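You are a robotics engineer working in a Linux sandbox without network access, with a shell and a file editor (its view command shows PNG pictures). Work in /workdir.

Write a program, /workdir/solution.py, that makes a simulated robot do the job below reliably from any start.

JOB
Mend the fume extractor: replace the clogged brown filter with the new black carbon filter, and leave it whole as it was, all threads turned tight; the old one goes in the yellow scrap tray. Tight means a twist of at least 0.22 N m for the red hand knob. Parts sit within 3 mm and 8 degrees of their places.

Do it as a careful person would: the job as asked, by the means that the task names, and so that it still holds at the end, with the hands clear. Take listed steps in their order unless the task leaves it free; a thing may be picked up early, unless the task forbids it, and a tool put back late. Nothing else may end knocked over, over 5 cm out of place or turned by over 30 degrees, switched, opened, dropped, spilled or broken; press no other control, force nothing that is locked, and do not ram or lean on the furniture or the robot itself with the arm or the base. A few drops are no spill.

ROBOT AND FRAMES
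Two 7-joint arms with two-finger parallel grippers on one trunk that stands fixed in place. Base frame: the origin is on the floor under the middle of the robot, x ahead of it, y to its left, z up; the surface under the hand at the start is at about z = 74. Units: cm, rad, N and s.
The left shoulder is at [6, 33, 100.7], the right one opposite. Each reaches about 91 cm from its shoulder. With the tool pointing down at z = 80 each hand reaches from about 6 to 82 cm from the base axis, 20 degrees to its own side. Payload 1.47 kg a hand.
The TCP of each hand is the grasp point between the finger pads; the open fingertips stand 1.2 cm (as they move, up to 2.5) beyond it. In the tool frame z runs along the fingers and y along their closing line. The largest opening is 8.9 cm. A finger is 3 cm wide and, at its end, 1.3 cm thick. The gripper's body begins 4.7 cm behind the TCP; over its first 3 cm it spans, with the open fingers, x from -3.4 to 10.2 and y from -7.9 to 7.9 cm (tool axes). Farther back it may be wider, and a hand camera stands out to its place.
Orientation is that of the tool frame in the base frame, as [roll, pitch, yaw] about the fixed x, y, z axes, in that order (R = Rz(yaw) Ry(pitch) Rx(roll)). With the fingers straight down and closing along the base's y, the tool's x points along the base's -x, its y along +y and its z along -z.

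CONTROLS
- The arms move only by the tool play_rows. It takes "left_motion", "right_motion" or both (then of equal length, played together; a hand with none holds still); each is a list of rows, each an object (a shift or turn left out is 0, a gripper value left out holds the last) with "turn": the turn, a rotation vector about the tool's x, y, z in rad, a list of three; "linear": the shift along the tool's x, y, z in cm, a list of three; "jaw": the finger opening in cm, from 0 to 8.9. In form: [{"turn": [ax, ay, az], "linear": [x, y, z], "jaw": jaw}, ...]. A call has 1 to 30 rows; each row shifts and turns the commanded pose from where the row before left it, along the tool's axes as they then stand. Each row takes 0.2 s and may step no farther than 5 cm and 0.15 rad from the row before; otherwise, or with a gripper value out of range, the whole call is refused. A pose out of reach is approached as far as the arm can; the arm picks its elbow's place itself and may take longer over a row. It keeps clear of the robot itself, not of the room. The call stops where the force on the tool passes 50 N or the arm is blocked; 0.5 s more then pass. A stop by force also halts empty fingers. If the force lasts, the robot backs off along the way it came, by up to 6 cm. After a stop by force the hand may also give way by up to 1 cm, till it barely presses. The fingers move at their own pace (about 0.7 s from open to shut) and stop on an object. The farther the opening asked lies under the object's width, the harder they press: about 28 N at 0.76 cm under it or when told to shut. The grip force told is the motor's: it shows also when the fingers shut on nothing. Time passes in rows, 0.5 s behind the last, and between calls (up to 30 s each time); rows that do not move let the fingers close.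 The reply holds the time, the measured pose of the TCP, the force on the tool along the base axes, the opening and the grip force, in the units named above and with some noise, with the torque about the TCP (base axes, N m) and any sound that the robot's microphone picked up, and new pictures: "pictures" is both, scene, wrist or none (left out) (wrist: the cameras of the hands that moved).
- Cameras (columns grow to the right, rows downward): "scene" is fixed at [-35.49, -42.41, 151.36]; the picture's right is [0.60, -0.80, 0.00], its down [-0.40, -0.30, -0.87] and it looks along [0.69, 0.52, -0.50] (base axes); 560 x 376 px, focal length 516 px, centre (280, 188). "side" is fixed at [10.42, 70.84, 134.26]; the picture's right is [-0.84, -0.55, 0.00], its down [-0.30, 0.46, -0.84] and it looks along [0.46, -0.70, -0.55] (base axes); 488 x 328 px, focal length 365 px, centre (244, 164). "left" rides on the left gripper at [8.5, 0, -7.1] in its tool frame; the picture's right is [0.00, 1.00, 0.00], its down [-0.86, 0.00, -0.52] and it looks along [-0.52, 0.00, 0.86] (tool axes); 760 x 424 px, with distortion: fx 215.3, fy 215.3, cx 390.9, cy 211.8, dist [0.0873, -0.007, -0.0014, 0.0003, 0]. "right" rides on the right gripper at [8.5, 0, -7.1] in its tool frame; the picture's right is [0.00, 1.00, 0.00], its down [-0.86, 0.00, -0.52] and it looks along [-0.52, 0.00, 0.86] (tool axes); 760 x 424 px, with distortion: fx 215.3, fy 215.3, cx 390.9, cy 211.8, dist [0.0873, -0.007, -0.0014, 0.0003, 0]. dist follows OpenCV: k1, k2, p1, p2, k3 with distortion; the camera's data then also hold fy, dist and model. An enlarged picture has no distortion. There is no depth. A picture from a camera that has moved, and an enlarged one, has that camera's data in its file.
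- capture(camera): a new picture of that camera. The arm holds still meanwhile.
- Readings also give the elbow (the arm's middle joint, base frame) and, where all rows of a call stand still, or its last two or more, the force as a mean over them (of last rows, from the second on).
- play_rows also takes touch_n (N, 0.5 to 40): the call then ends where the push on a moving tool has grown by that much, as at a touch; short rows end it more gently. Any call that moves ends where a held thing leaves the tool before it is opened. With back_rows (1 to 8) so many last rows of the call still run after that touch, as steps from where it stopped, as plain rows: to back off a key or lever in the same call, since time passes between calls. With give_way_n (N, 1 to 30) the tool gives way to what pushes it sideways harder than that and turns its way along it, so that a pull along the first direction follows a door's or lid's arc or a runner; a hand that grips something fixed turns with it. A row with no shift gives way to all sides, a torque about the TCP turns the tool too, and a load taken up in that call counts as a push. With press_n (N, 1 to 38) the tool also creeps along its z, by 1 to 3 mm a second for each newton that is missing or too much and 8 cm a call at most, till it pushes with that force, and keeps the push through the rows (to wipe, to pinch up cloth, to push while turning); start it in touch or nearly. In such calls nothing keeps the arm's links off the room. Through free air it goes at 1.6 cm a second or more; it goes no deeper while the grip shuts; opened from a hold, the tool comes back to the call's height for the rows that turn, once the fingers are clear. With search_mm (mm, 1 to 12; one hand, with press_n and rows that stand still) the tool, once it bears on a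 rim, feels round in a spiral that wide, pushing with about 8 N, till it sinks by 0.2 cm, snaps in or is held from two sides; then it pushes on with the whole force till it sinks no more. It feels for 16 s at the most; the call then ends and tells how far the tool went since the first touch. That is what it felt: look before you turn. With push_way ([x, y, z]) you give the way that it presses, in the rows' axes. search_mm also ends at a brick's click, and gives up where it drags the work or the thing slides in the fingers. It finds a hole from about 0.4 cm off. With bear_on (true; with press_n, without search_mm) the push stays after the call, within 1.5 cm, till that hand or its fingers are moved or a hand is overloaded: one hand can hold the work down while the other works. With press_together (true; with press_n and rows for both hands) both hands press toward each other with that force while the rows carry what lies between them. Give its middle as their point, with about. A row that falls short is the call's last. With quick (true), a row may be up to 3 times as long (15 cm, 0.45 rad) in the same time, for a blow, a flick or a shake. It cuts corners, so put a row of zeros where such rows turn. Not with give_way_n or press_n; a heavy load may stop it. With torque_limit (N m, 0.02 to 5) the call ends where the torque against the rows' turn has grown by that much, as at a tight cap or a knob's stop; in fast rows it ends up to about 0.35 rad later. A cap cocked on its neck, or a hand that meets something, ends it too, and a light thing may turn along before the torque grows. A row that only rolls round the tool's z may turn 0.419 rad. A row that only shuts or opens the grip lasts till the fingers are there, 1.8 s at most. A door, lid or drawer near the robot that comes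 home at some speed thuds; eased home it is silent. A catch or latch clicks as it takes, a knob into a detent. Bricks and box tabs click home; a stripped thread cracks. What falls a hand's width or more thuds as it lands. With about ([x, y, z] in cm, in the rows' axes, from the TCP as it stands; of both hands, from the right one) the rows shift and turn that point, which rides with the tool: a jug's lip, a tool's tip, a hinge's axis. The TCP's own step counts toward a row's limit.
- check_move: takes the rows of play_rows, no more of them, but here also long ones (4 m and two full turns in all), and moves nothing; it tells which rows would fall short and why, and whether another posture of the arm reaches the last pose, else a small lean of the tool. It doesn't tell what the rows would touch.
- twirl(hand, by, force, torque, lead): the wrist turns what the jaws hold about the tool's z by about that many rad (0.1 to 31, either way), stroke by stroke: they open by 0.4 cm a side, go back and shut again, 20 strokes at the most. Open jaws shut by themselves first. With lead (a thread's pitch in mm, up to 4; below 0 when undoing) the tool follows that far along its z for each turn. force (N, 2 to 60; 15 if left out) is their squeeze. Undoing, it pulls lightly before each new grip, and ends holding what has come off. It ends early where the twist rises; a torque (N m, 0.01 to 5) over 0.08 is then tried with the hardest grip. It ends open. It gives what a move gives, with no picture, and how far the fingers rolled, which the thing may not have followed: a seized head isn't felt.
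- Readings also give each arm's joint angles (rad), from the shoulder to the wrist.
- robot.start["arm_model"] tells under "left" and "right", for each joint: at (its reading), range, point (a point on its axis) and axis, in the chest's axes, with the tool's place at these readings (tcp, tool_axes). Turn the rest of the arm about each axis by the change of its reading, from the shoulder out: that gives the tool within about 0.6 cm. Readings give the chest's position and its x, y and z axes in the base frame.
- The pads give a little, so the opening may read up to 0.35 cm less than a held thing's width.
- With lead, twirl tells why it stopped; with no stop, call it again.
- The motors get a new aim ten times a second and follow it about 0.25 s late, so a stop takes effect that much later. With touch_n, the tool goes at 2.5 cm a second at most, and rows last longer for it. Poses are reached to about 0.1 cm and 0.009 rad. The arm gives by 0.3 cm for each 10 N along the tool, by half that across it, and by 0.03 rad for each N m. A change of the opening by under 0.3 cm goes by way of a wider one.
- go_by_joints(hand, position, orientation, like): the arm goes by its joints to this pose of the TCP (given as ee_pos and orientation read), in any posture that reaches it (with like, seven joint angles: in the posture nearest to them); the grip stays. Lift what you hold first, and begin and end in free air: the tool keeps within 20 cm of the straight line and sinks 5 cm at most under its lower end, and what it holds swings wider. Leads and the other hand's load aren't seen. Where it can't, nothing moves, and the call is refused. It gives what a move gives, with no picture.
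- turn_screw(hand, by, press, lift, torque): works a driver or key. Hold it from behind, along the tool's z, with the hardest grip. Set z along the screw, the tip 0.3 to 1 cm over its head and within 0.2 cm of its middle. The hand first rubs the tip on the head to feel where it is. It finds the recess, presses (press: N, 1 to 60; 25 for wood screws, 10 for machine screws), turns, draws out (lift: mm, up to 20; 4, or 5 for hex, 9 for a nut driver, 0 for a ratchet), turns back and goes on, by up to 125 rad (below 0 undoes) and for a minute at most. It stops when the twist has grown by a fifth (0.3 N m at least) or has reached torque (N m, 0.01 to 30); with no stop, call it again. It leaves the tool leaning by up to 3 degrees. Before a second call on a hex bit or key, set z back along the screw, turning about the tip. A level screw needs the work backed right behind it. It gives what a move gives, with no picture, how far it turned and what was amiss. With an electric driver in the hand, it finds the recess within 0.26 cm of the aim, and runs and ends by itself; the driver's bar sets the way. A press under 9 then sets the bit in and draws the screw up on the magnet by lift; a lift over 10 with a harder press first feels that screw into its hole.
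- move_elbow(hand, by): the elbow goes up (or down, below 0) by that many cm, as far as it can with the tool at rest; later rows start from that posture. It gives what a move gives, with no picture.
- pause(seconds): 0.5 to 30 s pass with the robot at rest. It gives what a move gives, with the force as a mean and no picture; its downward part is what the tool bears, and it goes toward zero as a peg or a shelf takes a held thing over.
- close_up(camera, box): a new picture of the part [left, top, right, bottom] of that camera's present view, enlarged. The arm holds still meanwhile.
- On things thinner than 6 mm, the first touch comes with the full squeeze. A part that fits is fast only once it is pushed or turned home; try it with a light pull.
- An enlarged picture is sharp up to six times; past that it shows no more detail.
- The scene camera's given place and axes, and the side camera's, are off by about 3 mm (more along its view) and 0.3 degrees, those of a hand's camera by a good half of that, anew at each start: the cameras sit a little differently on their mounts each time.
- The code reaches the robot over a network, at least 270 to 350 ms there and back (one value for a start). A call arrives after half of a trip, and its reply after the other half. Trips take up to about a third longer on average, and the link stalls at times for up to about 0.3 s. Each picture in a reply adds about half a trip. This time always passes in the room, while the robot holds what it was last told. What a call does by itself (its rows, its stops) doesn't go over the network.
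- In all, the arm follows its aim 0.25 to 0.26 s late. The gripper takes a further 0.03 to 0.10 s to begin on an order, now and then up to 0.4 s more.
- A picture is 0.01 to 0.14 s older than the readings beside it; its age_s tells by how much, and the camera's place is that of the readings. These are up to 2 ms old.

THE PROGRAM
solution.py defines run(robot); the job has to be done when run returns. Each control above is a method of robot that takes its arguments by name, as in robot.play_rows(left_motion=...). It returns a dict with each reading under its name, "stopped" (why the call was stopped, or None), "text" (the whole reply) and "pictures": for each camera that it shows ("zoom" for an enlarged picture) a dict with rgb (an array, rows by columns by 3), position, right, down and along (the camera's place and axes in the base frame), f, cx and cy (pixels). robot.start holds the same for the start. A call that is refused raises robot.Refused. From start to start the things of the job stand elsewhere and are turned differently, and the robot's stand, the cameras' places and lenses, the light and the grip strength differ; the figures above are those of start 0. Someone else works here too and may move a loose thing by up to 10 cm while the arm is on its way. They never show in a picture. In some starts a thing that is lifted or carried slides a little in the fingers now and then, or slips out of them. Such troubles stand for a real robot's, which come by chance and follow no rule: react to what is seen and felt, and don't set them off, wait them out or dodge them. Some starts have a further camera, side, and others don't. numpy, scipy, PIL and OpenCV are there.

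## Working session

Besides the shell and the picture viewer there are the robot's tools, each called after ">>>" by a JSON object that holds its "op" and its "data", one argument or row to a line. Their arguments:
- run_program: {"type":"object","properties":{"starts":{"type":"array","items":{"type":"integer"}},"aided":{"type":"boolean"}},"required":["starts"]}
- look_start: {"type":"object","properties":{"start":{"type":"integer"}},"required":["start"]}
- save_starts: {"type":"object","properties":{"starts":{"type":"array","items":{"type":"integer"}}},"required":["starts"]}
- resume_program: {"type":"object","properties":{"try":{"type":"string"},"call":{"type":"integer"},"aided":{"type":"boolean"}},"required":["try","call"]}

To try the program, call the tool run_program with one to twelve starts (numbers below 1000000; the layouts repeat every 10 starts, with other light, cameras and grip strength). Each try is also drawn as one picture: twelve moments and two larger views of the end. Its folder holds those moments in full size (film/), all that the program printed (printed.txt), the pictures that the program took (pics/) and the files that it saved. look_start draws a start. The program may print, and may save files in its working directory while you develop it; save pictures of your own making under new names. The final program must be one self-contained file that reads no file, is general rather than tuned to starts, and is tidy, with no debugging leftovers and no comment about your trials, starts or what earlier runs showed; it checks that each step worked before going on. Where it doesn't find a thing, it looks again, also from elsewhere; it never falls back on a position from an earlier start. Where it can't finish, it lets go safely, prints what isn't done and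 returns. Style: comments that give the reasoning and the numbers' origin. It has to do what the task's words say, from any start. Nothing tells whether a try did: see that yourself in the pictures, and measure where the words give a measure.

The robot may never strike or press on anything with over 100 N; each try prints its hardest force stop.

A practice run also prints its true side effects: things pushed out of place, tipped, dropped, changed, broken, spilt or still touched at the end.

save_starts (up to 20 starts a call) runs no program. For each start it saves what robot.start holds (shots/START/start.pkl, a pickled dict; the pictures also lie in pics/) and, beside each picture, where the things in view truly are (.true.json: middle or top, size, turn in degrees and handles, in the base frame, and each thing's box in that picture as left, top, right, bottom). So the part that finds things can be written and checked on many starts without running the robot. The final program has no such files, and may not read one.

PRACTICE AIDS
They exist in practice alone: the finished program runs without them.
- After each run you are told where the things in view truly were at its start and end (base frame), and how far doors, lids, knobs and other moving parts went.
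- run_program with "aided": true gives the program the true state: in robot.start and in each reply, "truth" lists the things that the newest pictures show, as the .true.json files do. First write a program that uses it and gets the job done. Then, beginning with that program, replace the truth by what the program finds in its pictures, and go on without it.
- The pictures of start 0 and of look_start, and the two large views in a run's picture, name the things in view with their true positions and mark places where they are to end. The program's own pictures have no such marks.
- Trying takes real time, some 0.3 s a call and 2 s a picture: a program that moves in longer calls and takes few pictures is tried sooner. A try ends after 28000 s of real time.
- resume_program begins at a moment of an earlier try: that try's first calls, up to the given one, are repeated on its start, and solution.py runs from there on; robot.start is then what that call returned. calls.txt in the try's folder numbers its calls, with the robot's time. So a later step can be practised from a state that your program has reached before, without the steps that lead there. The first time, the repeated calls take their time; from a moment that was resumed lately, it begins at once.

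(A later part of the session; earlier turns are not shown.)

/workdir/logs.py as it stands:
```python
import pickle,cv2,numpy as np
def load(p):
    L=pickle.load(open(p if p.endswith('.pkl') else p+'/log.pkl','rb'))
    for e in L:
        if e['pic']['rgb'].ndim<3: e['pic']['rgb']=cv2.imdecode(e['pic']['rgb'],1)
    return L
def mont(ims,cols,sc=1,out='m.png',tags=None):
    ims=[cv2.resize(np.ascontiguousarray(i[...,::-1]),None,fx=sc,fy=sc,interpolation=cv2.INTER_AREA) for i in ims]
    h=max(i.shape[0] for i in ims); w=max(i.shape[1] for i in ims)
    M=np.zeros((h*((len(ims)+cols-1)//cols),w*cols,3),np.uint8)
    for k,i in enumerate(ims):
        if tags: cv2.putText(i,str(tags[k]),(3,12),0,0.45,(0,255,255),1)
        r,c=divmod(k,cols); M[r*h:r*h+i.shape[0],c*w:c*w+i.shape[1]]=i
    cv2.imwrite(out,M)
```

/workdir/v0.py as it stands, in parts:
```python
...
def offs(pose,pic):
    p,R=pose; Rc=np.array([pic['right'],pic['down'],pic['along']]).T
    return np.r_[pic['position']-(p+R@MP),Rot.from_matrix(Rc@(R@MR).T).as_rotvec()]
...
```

```bash
cd /workdir; python3 -c "
from logs import *
L=load('runs/007_start22')
print([(i,e['tag'],e['pic']['rgb'].shape[:2]) for i,e in enumerate(L)])
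print(L[0]['T'])
sel=[e for e in L if e['pic']['rgb'].shape[1]==760]
mont([e['pic']['rgb'] for e in sel][:9],3,0.66,tags=[e['tag'] for e in sel])
"
```

```text
[(0, 'over0', (424, 760)), (1, 'cal', (422, 760)), (2, 'cal', (422, 760)), (3, 'cal', (422, 760)), (4, 'cal', (422, 760)), (5, 'cal', (422, 760)), (6, 'cal', (422, 760)), (7, 'knob_seated_held', (422, 760)), (8, 'held red hand knob', (422, 760)), (9, 'carry red hand knob', (424, 760)), (10, 'put red hand knob', (422, 760)), (11, 'high wire guard', (424, 760)), (12, 'above wire guard', (422, 760)), (13, 'open wire guard', (422, 760)), (14, 'held wire guard', (422, 760)), (15, 'carry wire guard', (424, 760)), (16, 'put wire guard', (422, 760)), (17, 'high clogged brown filter', (424, 760)), (18, 'above clogged brown filter', (422, 760)), (19, 'open clogged brown filter', (422, 760)), (20, 'held clogged brown filter', (422, 760)), (21, 'lost clogged brown filter', (424, 760)), (22, 'lostover clogged brown filter', (424, 760)), (23, 'lostabove clogged brown filter', (424, 760)), (24, 'lostzoom clogged brown filter', (422, 760))]
{'black carbon filter': {'name': 'black carbon filter', 'centre': [43.8, -11.2, 75.3], 'size': [11.0, 11.0, 2.6], 'yaw': 147.0, 'tilt': 0, 'foot_top_z': [74.0, 76.6]}, 'wire guard': {'name': 'wire guard', 'centre': [60.5, 6.0, 83.0], 'size': [11.3, 11.1, 2.9], 'yaw': -90.0, 'tilt': 0, 'foot_top_z': [81.5, 84.5]}, 'red hand knob': {'name': 'red hand knob', 'centre': [60.5, 6.0, 85.5], 'size': [3.6, 3.6, 2.0], 'yaw': -90.0, 'tilt': 0, 'foot_top_z': [84.5, 86.5]}, 'clogged brown filter': {'name': 'clogged brown filter', 'centre': [60.5, 6.0, 81.9], 'size': [11.0, 11.0, 2.6], 'yaw': -90.0, 'tilt': 0, 'foot_top_z': [80.6, 83.2]}, 'fume scrap': {'name': 'fume scrap', 'top': [46.5, 22.5, 74.4], 'size':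 [15.4, 15.4], 'yaw': -90.0}, 'yellow scrap tray': {'name': 'yellow scrap tray', 'centre': [46.5, 22.5, 75.5], 'size': [16.0, 16.0, 3.0], 'yaw': -90.0, 'tilt': 0, 'foot_top_z': [74.0, 77.0]}, 'brown probe block': {'name': 'brown probe block', 'centre': [39.7, -25.5, 75.2], 'size': [1.8, 3.0, 2.5], 'yaw': -84.0, 'tilt': 0, 'foot_top_z': [74.0, 76.5]}, 'clear press plate': {'name': 'clear press plate', 'centre': [48.5, -35.0, 75.6], 'size': [23.8, 4.8, 0.8], 'yaw': -90.0, 'tilt': 0, 'foot_top_z': [75.2, 76.0]}, 'white end stop': {'name': 'white end stop', 'centre': [58.0, -28.0, 75.6], 'size': [2.8, 4.8, 3.2], 'yaw': -90.0, 'tilt': 0, 'foot_top_z': [74.0, 77.2]}, 'sample strip': {'name': 'sample strip', 'centre': [48.5, -56.5, 75.5], 'size': [12.6, 3.4, 0.6], 'yaw': -90.0, 'tilt': 0, 'foot_top_z': [75.2, 75.8]}, 'leaflet': {'name': 'leaflet', 'centre': [85.6, 4.2, 87.3], 'size': [42.0, 19.3, 26.5], 'yaw': -81.0, 'tilt': 0, 'foot_top_z': [74.0, 100.5]}}
```

View /workdir/m.png

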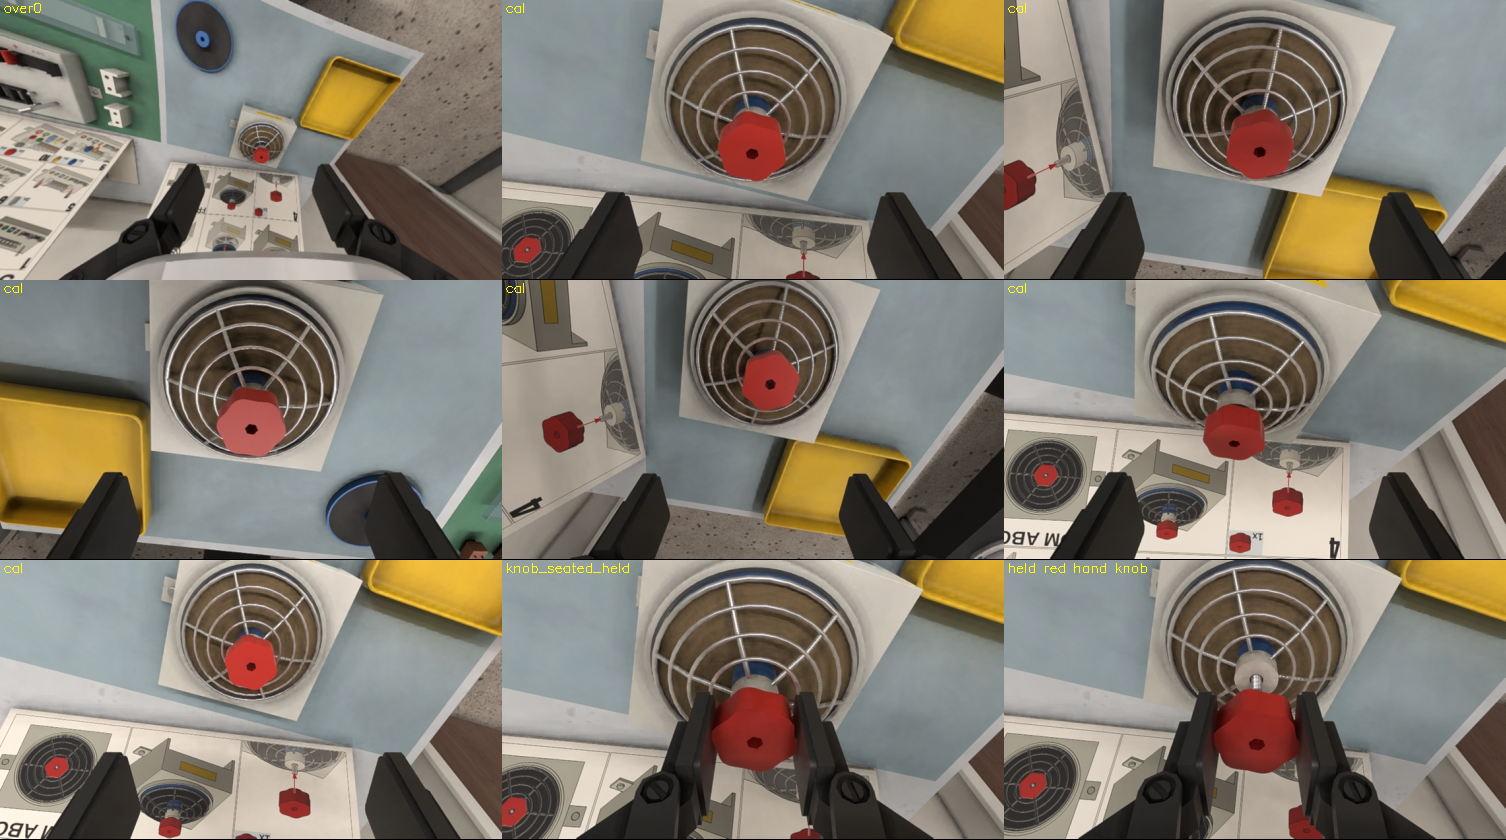

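```bash
cd /workdir; python3 -c "
from logs import *
L=load('runs/007_start21')
print([(i,e['tag']) for i,e in enumerate(L)])
sel=[e for e in L if e['tag'].split()[0] in('above','open','held','hover','low','bare','seated')]
mont([e['pic']['rgb'][:,130:630] for e in sel][:30],6,0.55,tags=[e['tag'] for e in sel])
"
```

```text
[(0, 'over0'), (1, 'cal'), (2, 'cal'), (3, 'cal'), (4, 'cal'), (5, 'cal'), (6, 'cal'), (7, 'knob_seated_held'), (8, 'held red hand knob'), (9, 'carry red hand knob'), (10, 'put red hand knob'), (11, 'high wire guard'), (12, 'above wire guard'), (13, 'open wire guard'), (14, 'held wire guard'), (15, 'carry wire guard'), (16, 'put wire guard'), (17, 'high clogged brown filter'), (18, 'above clogged brown filter'), (19, 'open clogged brown filter'), (20, 'held clogged brown filter'), (21, 'carry clogged brown filter'), (22, 'put clogged brown filter'), (23, 'bare'), (24, 'over1'), (25, 'high black carbon filter'), (26, 'above black carbon filter'), (27, 'open black carbon filter'), (28, 'held black carbon filter'), (29, 'hover black carbon filter'), (30, 'low black carbon filter'), (31, 'seated black carbon filter'), (32, 'high wire guard'), (33, 'above wire guard'), (34, 'open wire guard'), (35, 'held wire guard'), (36, 'hover wire guard'), (37, 'low wire guard'), (38, 'seated wire guard'), (39, 'high red hand knob'), (40, 'above red hand knob'), (41, 'open red hand knob'), (42, 'held red hand knob'), (43, 'hover red hand knob'), (44, 'low red hand knob'), (45, 'screw'), (46, 'screw'), (47, 'screw'), (48, 'end'), (49, 'over2')]
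```

View /workdir/m.png

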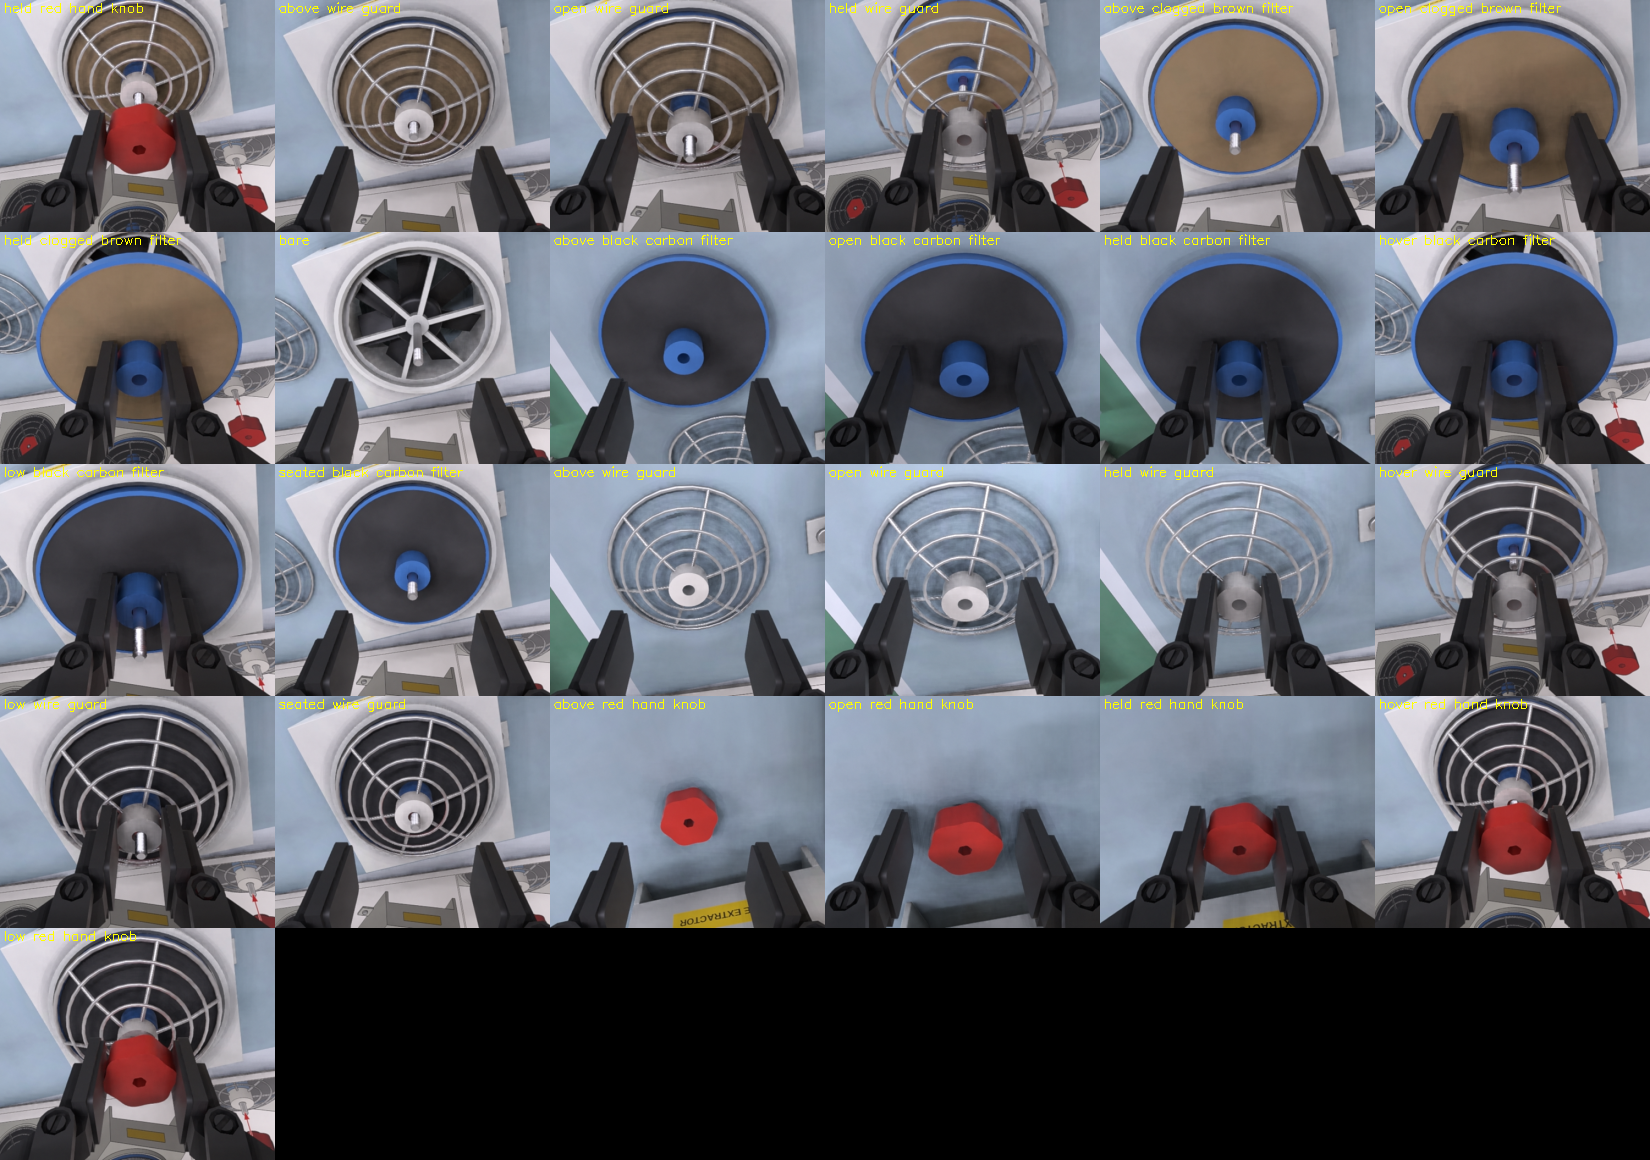

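```bash
cd /workdir; python3 -c "
import pickle,numpy as np
from v0 import *
np.set_printoptions(precision=3,suppress=True,linewidth=160)
for s in range(0,20,2):
    st=pickle.load(open(f'shots/{s}/start.pkl','rb'))
    o=[]
    for h in('left','right'):
        pose=(np.array(st[h+'_ee_pos']),Rot.from_euler('xyz',st[h+'_orientation']).as_matrix())
        o.append(offs(pose,st['pictures'][h]))
    print(s,np.array(o).ravel(),st['left_ee_pos'],st['right_ee_pos'],list(st['pictures']),st['pictures']['left']['f'],st['pictures']['left']['rgb'].shape,st['chest position'])
print(st.keys(), st['pictures']['left'].keys())
"; sed -n 1,200p runs/007_start21/trace.txt | cut -c1-230 | head -90
```

```text
0 [-0.04   0.002  0.01   0.    -0.    -0.002  0.08   0.068 -0.02  -0.001 -0.    -0.   ] [35.36, 29.88, 109.6] [37.73, -10.43, 113.4] ['scene', 'right', 'left', 'side'] 215.3 (424, 760, 3) [0.02, 0.01, 100.69]
2 [-0.03   0.011  0.03   0.002  0.001 -0.001  0.06   0.041 -0.04   0.002  0.001 -0.001] [38.21, 26.1, 109.33] [36.43, -14.38, 108.09] ['scene', 'right', 'left', 'side'] 215.3 (424, 760, 3) [-0.0, 0.0, 100.7]
4 [ 0.02  -0.029  0.02  -0.     0.    -0.001 -0.08   0.028 -0.03  -0.001 -0.    -0.002] [36.84, 13.26, 108.75] [35.88, -15.72, 112.6] ['scene', 'right', 'left', 'side'] 215.3 (424, 760, 3) [-0.0, 0.0, 100.72]
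6 [ 0.04   0.002  0.05  -0.     0.002 -0.001 -0.1   -0.061 -0.02   0.     0.002 -0.001] [33.65, 20.02, 112.59] [37.75, -10.38, 107.78] ['scene', 'right', 'left', 'side'] 215.3 (424, 760, 3) [0.02, 0.0, 100.69]
8 [-0.02   0.058  0.03  -0.    -0.    -0.     0.02  -0.109 -0.01   0.001 -0.001 -0.001] [50.56, 8.03, 109.4] [35.19, -17.17, 114.32] ['scene', 'right', 'left', 'side'] 215.3 (424, 760, 3) [-0.02, 0.0, 100.71]
10 [-0.03   0.046  0.05   0.001 -0.    -0.001  0.06  -0.039 -0.02   0.001 -0.     0.   ] [36.52, 28.44, 108.34] [38.71, -5.98, 110.48] ['scene', 'right', 'left', 'side'] 215.3 (424, 760, 3) [0.01, 0.01, 100.71]
12 [ 0.     0.049  0.03  -0.    -0.    -0.001 -0.    -0.101 -0.01  -0.    -0.001 -0.002] [35.82, 15.82, 112.1] [36.62, -13.86, 108.24] ['scene', 'right', 'left', 'side'] 215.3 (424, 760, 3) [0.0, -0.0, 100.71]
14 [ 0.02   0.006  0.02  -0.     0.    -0.002 -0.1   -0.044 -0.03  -0.001 -0.    -0.002] [35.78, 15.94, 111.22] [33.86, -19.68, 111.54] ['scene', 'right', 'left', 'side'] 215.3 (424, 760, 3) [-0.01, 0.02, 100.7]
16 [ 0.014  0.021  0.037  0.001 -0.001  0.001  0.01  -0.051 -0.04  -0.001 -0.002 -0.   ] [39.8, 23.6, 108.06] [37.98, -9.54, 110.67] ['scene', 'right', 'left', 'side'] 215.3 (424, 760, 3) [-0.01, -0.0, 100.71]
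18 [-0.01  -0.039  0.02   0.     0.001 -0.    -0.01   0.109 -0.03  -0.001  0.    -0.002] [37.94, 9.69, 107.21] [41.02, -21.45, 108.65] ['scene', 'right', 'left', 'side'] 215.3 (424, 760, 3) [-0.01, -0.03, 100.7]
dict_keys(['stopped', 'text', 'clock', 'left_ee_pos', 'left_orientation', 'left_ft_force', 'left_torque', 'left_finger_gap', 'left_grip_force', 'left_joint angles', 'left_elbow', 'right_ee_pos', 'right_orientation', 'right_ft_force', 'right_torque', 'right_finger_gap', 'right_grip_force', 'right_joint angles', 'right_elbow', 'chest position', 'chest axes', 'pictures', 'arm_model']) dict_keys(['position', 'right', 'down', 'along', 'f', 'cx', 'cy', 'fy', 'dist', 'model', 'age_s', 'rgb'])
   4.5 joints         [45.6, -8.02, 105.98] [-3.138, -0.002, 2.839] F [0.3, -0.1, 0.3] M [0.03, 0.03, 0.02] gap 8.87 0.0 j4,7 1.813 -2.272 
[0.714, -0.037, -0.148, 1.813, -0.007, 1.368, -2.272]
[0.705, -0.038, -0.136, 1.878, -0.007, 1.302, -2.271]
   9.7 cal            [55.86, -4.2, 92.42] [-3.14, 0.0, 2.841] F [-1.3, 0.2, 0.6] M [-0.03, 0.0, 0.0] gap 8.87 0.0 j4,7 1.653 -2.354 
  14.0 cal            [55.37, -3.9, 92.82] [3.138, -0.007, 1.344] F [0.3, 0.0, -0.6] M [0.04, 0.0, 0.0] gap 8.87 0.0 j4,7 1.672 -0.909 
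  17.6 cal            [55.58, -4.02, 92.37] [-3.14, 0.005, -0.162] F [0.4, -0.3, 0.2] M [0.0, 0.0, 0.01] gap 8.87 0.1 j4,7 1.653 0.513 
  21.1 cal            [55.35, -7.92, 93.14] [3.14, 0.004, 1.347] F [1.4, 0.0, 0.6] M [-0.01, 0.0, 0.01] gap 8.87 0.1 j4,7 1.749 -0.965 
  24.8 cal            [51.56, -3.99, 92.51] [3.137, 0.351, 2.841] F [0.8, -0.4, -1.1] M [-0.03, 0.03, 0.02] gap 8.87 0.1 j4,7 2.065 -1.943 
  26.7 cal            [55.55, -3.97, 97.73] [-3.14, 0.0, 2.84] F [0.2, 0.3, -0.4] M [-0.05, -0.02, -0.02] gap 8.87 0.0 j4,7 1.557 -2.367 
  33.0 settle 4       [55.46, -4.01, 87.39] [-3.14, 0.0, 2.845] F [-0.5, -0.1, -0.5] M [0.01, -0.01, -0.03] gap 5.99 0.0 j4,7 1.737 -2.382 
  34.9 play           [55.48, -4.01, 87.38] [-3.141, 0.0, 2.845] F [-0.16, 0.03, 0.54] M [0.02, 0.0, -0.01] gap 3.49 27.4 j4,7 1.737 -2.382 
  97.8 undo           [55.51, -3.99, 87.64] [-3.138, 0.002, -3.087] F [0.04, -0.23, 0.01] M [-0.04, 0.0, 0.0] gap 5.21 0.0 j4,7 1.726 -2.529 
 174.3 undo           [55.44, -3.9, 87.91] [3.142, 0.002, -2.555] F [0.12, -0.5, -0.02] M [0.02, -0.01, 0.01] gap 5.21 0.1 j4,7 1.719 -2.955 
 219.9 undo           [55.54, -3.92, 88.59] [-3.131, 0.0, -2.557] F [0.1, -0.3, 0.1] M [0.0, 0.03, 0.01] gap 3.5 28.2 j4,7 1.705 -2.936 it has come off its thread and is still held
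 221.1 lift           [55.44, -3.93, 89.99] [-3.131, 0.0, -2.557] F [-1.5, -0.9, -0.7] M [0.02, 0.02, 0.03] gap 3.5 27.7 j4,7 1.691 -2.944 
       red hand knob [55.6, -4.0, 88.0] -92.0 1 [87.0, 89.0]
 227.4 carry          [42.86, -4.28, 90.19] [-3.141, -0.002, 2.834] F [0.5, 0.5, 0.2] M [-0.02, -0.01, 0.02] gap 3.5 27.7 j4,7 2.155 -2.121 
       red hand knob [42.8, -4.3, 88.1] -93.0 1 [87.1, 89.1]
 229.7 down           [42.74, -4.77, 77.95] [-3.14, -0.003, 2.843] F [0.2, -0.6, -0.4] M [0.01, 0.03, 0.0] gap 3.5 27.6 j4,7 2.255 -1.944 
 231.6 lower          [42.99, -4.62, 77.1] [-3.14, -0.003, 2.843] F [-0.1, 0.6, 0.5] M [0.04, -0.01, 0.02] gap 3.5 27.7 j4,7 2.244 -1.929 stopped in row 5 (right hand): the force on the tool changed by as much as was asked; the 
 232.8 open           [43.07, -4.73, 77.11] [-3.14, -0.003, 2.843] F [-0.19, 0.29, 0.32] M [-0.02, -0.03, -0.02] gap 5.54 0.1 j4,7 2.244 -1.93 
       red hand knob [43.0, -4.7, 75.0] -92.0 0 [74.0, 76.0]
       wire guard [55.5, -4.0, 83.0] -90.0 0 [81.5, 84.5]
       wire guard [55.5, -4.0, 83.0] -90.0 0 [81.5, 84.5]
 244.8 settle 1       [55.53, -4.04, 86.19] [-3.138, 0.002, 2.835] F [-1.1, 0.5, -0.2] M [-0.01, -0.02, 0.01] gap 5.52 0.1 j4,7 1.735 -2.089 
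       wire guard [55.5, -4.0, 83.0] -90.0 0 [81.5, 84.5]
 246.7 grip           [55.54, -4.04, 86.17] [-3.138, 0.002, 2.835] F [0.17, -0.18, -0.25] M [-0.03, -0.06, -0.02] gap 2.27 28.2 j4,7 1.735 -2.089 
 249.3 lift           [55.53, -3.98, 91.16] [3.14, -0.004, 2.843] F [0.9, -0.5, 0.5] M [-0.01, -0.03, 0.01] gap 2.27 27.9 j4,7 1.676 -2.131 
       wire guard [55.5, -4.0, 88.0] -90.0 0 [86.4, 89.5]
 252.7 carry          [55.49, -21.01, 91.09] [-3.14, 0.004, 2.843] F [-0.8, 0.3, 0.4] M [-0.03, -0.02, 0.01] gap 2.27 27.6 j4,7 1.979 -2.505 
       wire guard [55.4, -21.0, 87.9] -90.0 0 [86.4, 89.4]
 254.7 down           [55.41, -20.77, 79.89] [3.14, 0.004, 2.843] F [0.2, -0.1, -0.8] M [-0.05, -0.03, -0.02] gap 2.27 27.7 j4,7 2.077 -2.391 
 256.6 lower          [55.42, -20.95, 78.58] [3.141, 0.004, 2.843] F [-0.2, 1.2, -0.4] M [-0.02, 0.01, -0.02] gap 2.27 28.1 j4,7 2.08 -2.379 stopped in row 6 (right hand): the force on the tool changed by as much as was asked; the
 258.0 open           [55.44, -21.03, 78.57] [3.141, 0.004, 2.843] F [-0.06, -0.05, 0.21] M [0.01, -0.01, -0.01] gap 5.52 0.0 j4,7 2.079 -2.381 
       wire guard [55.4, -21.0, 75.4] -89.0 0 [73.9, 76.9]
       clogged brown filter [55.5, -4.0, 81.9] -90.0 0 [80.6, 83.2]
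       clogged brown filter [55.5, -4.0, 81.9] -90.0 0 [80.6, 83.2]
 273.3 settle 3       [55.5, -3.99, 84.44] [-3.14, 0.002, 2.84] F [0.1, -1.3, 0.5] M [0.0, -0.01, 0.06] gap 5.52 0.1 j4,7 1.752 -2.077 
       clogged brown filter [55.5, -4.0, 81.9] -90.0 0 [80.6, 83.2]
 275.2 grip           [55.5, -3.96, 84.47] [3.14, -0.001, 2.842] F [-0.09, 0.01, -0.08] M [-0.02, -0.01, 0.0] gap 2.28 27.3 j4,7 1.752 -2.082 
 277.2 lift           [55.37, -3.9, 90.33] [3.14, -0.001, 2.842] F [-0.3, 0.1, -0.8] M [0.03, 0.0, -0.03] gap 2.28 27.8 j4,7 1.695 -2.117 
       clogged brown filter [55.4, -3.9, 87.9] -90.0 0 [86.5, 89.2]
 281.0 carry          [41.54, 12.56, 90.31] [-3.14, 0.004, 2.838] F [-0.2, 0.0, -1.0] M [0.01, -0.02, -0.02] gap 2.28 28.5 j4,7 1.667 -1.703 
       clogged brown filter [41.6, 12.5, 87.7] -90.0 0 [86.4, 89.1]
 283.1 down           [41.26, 12.43, 78.95] [-3.14, 0.0, 2.843] F [-0.2, -0.4, -0.7] M [0.02, 0.02, -0.01] gap 2.28 27.9 j4,7 1.766 -1.63 
 285.0 lower          [41.43, 12.48, 78.25] [-3.14, 0.0, 2.843] F [-0.1, 0.1, 0.4] M [-0.03, -0.05, 0.01] gap 2.28 28.3 j4,7 1.761 -1.628 stopped in row 5 (right hand): the force on the tool changed by as much as was asked; the 
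 286.5 open           [41.42, 12.48, 78.25] [-3.142, 0.0, 2.843] F [-0.09, 0.07, 0.26] M [-0.02, 0.04, 0.0] gap 5.5 0.1 j4,7 1.761 -1.628 
       clogged brown filter [41.4, 12.5, 75.7] -90.0 0 [74.4, 77.0]
[-0.113, -0.051, 0.663, 1.88, 0.03, 1.3, -2.295]
       black carbon filter [42.2, -21.0, 75.3] 21.0 0 [74.0, 76.6]
       black carbon filter [42.2, -21.0, 75.3] 21.0 0 [74.0, 76.6]
 305.8 settle 2       [42.15, -21.03, 77.83] [-3.14, 0.002, 2.838] F [0.0, 0.4, 0.0] M [-0.02, 0.01, 0.03] gap 5.5 0.0 j4,7 2.574 -2.436 
       black carbon filter [42.2, -21.0, 75.3] 21.0 0 [74.0, 76.6]
 307.7 grip           [42.15, -21.04, 77.83] [-3.14, 0.002, 2.843] F [0.01, 0.08, 0.29] M [-0.04, 0.0, 0.02] gap 2.3 28.0 j4,7 2.574 -2.442 
 308.9 lift           [42.26, -21.03, 79.88] [-3.14, 0.002, 2.845] F [0.3, -0.2, -0.6] M [-0.02, 0.01, 0.01] gap 2.3 28.1 j4,7 2.564 -2.494 
       black carbon filter [42.3, -21.0, 77.3] 22.0 0 [76.0, 78.6]
 310.9 up             [42.25, -20.87, 89.82] [3.138, -0.002, 2.835] F [0.4, 0.4, -0.7] M [-0.02, 0.01, -0.02] gap 2.3 27.6 j4,7 2.463 -2.635 
 315.0 settle 1       [55.5, -4.01, 90.06] [-3.14, -0.009, 2.841] F [-0.2, -0.3, 0.1] M [0.01, -0.01, -0.01] gap 2.3 28.1 j4,7 1.684 -2.126 
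       black carbon filter [55.5, -4.0, 87.5] 21.0 1 [86.1, 88.9]
 317.6 settle 1       [55.52, -4.01, 90.04] [-3.141, 0.003, 2.841] F [0.7, 0.1, -0.3] M [0.02, 0.0, -0.03] gap 2.3 27.8 j4,7 1.698 -2.119 
 322.7 lower          [55.49, -4.0, 84.42] [-3.141, 0.003, 2.841] F [0.6, 0.2, 0.4] M [0.01, 0.0, -0.01] gap 2.3 28.0 j4,7 1.756 -2.082 stopped in row 21 (right hand): the force on the tool changed by as much as was asked; the
       black carbon filter [55.5, -4.0, 81.9] 21.0 0 [80.6, 83.2]
 324.7 open           [55.5, -4.01, 84.42] [-3.141, 0.003, 2.841] F [-0.14, 0.06, 0.05] M [0.0, -0.01, 0.0] gap 5.52 0.0 j4,7 1.756 -2.084 
       black carbon filter [55.5, -4.0, 81.9] 21.0 0 [80.6, 83.2]
       wire guard [55.4, -21.0, 75.4] -89.0 0 [73.9, 76.9]
       wire guard [55.4, -21.0, 75.4] -89.0 0 [73.9, 76.9]
 336.2 settle 2       [55.4, -20.99, 78.62] [-3.136, 0.0, 2.836] F [-0.4, 0.2, -0.1] M [-0.03, 0.01, 0.02] gap 5.52 0.0 j4,7 2.075 -2.375 
       wire guard [55.4, -21.0, 75.4] -89.0 0 [73.9, 76.9]
 338.1 grip           [55.42, -20.99, 78.57] [-3.14, 0.0, 2.837] F [0.06, 0.13, 0.99] M [0.08, -0.04, 0.0] gap 2.27 27.8 j4,7 2.077 -2.377 
 339.4 lift           [55.38, -20.87, 80.51] [3.14, -0.007, 2.845] F [-0.3, 0.6, 0.5] M [-0.02, -0.02, 0.01] gap 2.27 28.2 j4,7 2.068 -2.41 
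       wire guard [55.4, -20.8, 77.3] -88.0 0 [75.8, 78.9]
 341.4 up             [55.31, -21.01, 91.01] [3.139, 0.004, 2.836] F [-0.7, 0.6, -0.6] M [-0.03, -0.03, -0.02] gap 2.27 27.7 j4,7 1.988 -2.499 
 349.5 settle 4       [55.4, -4.0, 90.86] [3.138, -0.005, 2.843] F [0.6, 0.3, -0.1] M [0.0, 0.01, 0.02] gap 2.27 27.8 j4,7 1.688 -2.131 
       wire guard [55.4, -4.0, 87.7] -89.0 0 [86.2, 89.2]
 351.0 settle 0       [55.54, -3.98, 90.85] [-3.14, 0.002, 2.845] F [0.5, 0.6, -0.8] M [0.0, -0.01, -0.01] gap 2.27 27.7 j4,7 1.681 -2.126 
 355.4 lower          [55.48, -4.06, 86.15] [-3.14, 0.002, 2.843] F [-0.2, 0.2, 0.6] M [0.0, 0.0, 0.02] gap 2.27 28.2 j4,7 1.742 -2.098 stopped in row 17 (right hand): the force on the tool changed by as much as was asked; the
       wire guard [55.5, -4.1, 83.0] -89.0 0 [81.5, 84.5]
 357.3 open           [55.48, -4.06, 86.15] [-3.14, 0.002, 2.843] F [0.17, -0.21, -0.06] M [0.0, -0.01, 0.0] gap 5.52 0.1 j4,7 1.742 -2.098 
       wire guard [55.5, -4.1, 83.0] -89.0 0 [81.5, 84.5]
       red hand knob [43.0, -4.7, 75.0] -92.0 0 [74.0, 76.0]
       red hand knob [43.0, -4.7, 75.0] -92.0 0 [74.0, 76.0]
 368.7 settle 2       [42.99, -4.71, 76.81] [3.14, 0.0, 2.84] F [-0.2, 0.6, 0.1] M [0.01, 0.0, -0.06] gap 5.52 0.1 j4,7 2.25 -1.911 
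       red hand knob [43.0, -4.7, 75.0] -92.0 0 [74.0, 76.0]
 371.0 grip           [43.01, -4.71, 76.82] [3.14, 0.0, 2.84] F [0.07, 0.26, 0.1] M [0.0, 0.04, 0.03] gap 3.46 27.9 j4,7 2.25 -1.911 
 372.2 lift           [43.12, -4.77, 78.76] [3.14, 0.0, 2.84] F [0.2, -0.1, -0.8] M [0.02, 0.02, 0.0] gap 3.46 27.5 j4,7 2.246 -1.95 
       red hand knob [43.1, -4.7, 76.9] -92.0 0 [75.9, 77.9]
 374.2 up             [43.23, -4.99, 89.06] [-3.14, -0.002, 2.84] F [-0.2, 1.1, -0.2] M [0.0, 0.0, 0.01] gap 3.46 28.1 j4,7 2.175 -2.126 
 381.1 settle 4       [55.49, -4.05, 88.92] [-3.142, 0.0, 2.84] F [0.2, 1.4, 0.0] M [0.0, 0.02, 0.01] gap 3.46 28.5 j4,7 1.71 -2.108 
       red hand knob [55.5, -4.0, 87.1] -92.0 0 [86.1, 88.1]
 382.6 settle 0       [55.49, -4.05, 89.02] [3.142, 0.0, 2.848] F [-0.1, 0.8, 0.0] M [0.01, 0.02, 0.0] gap 3.46 28.2 j4,7 1.709 -2.117 
```

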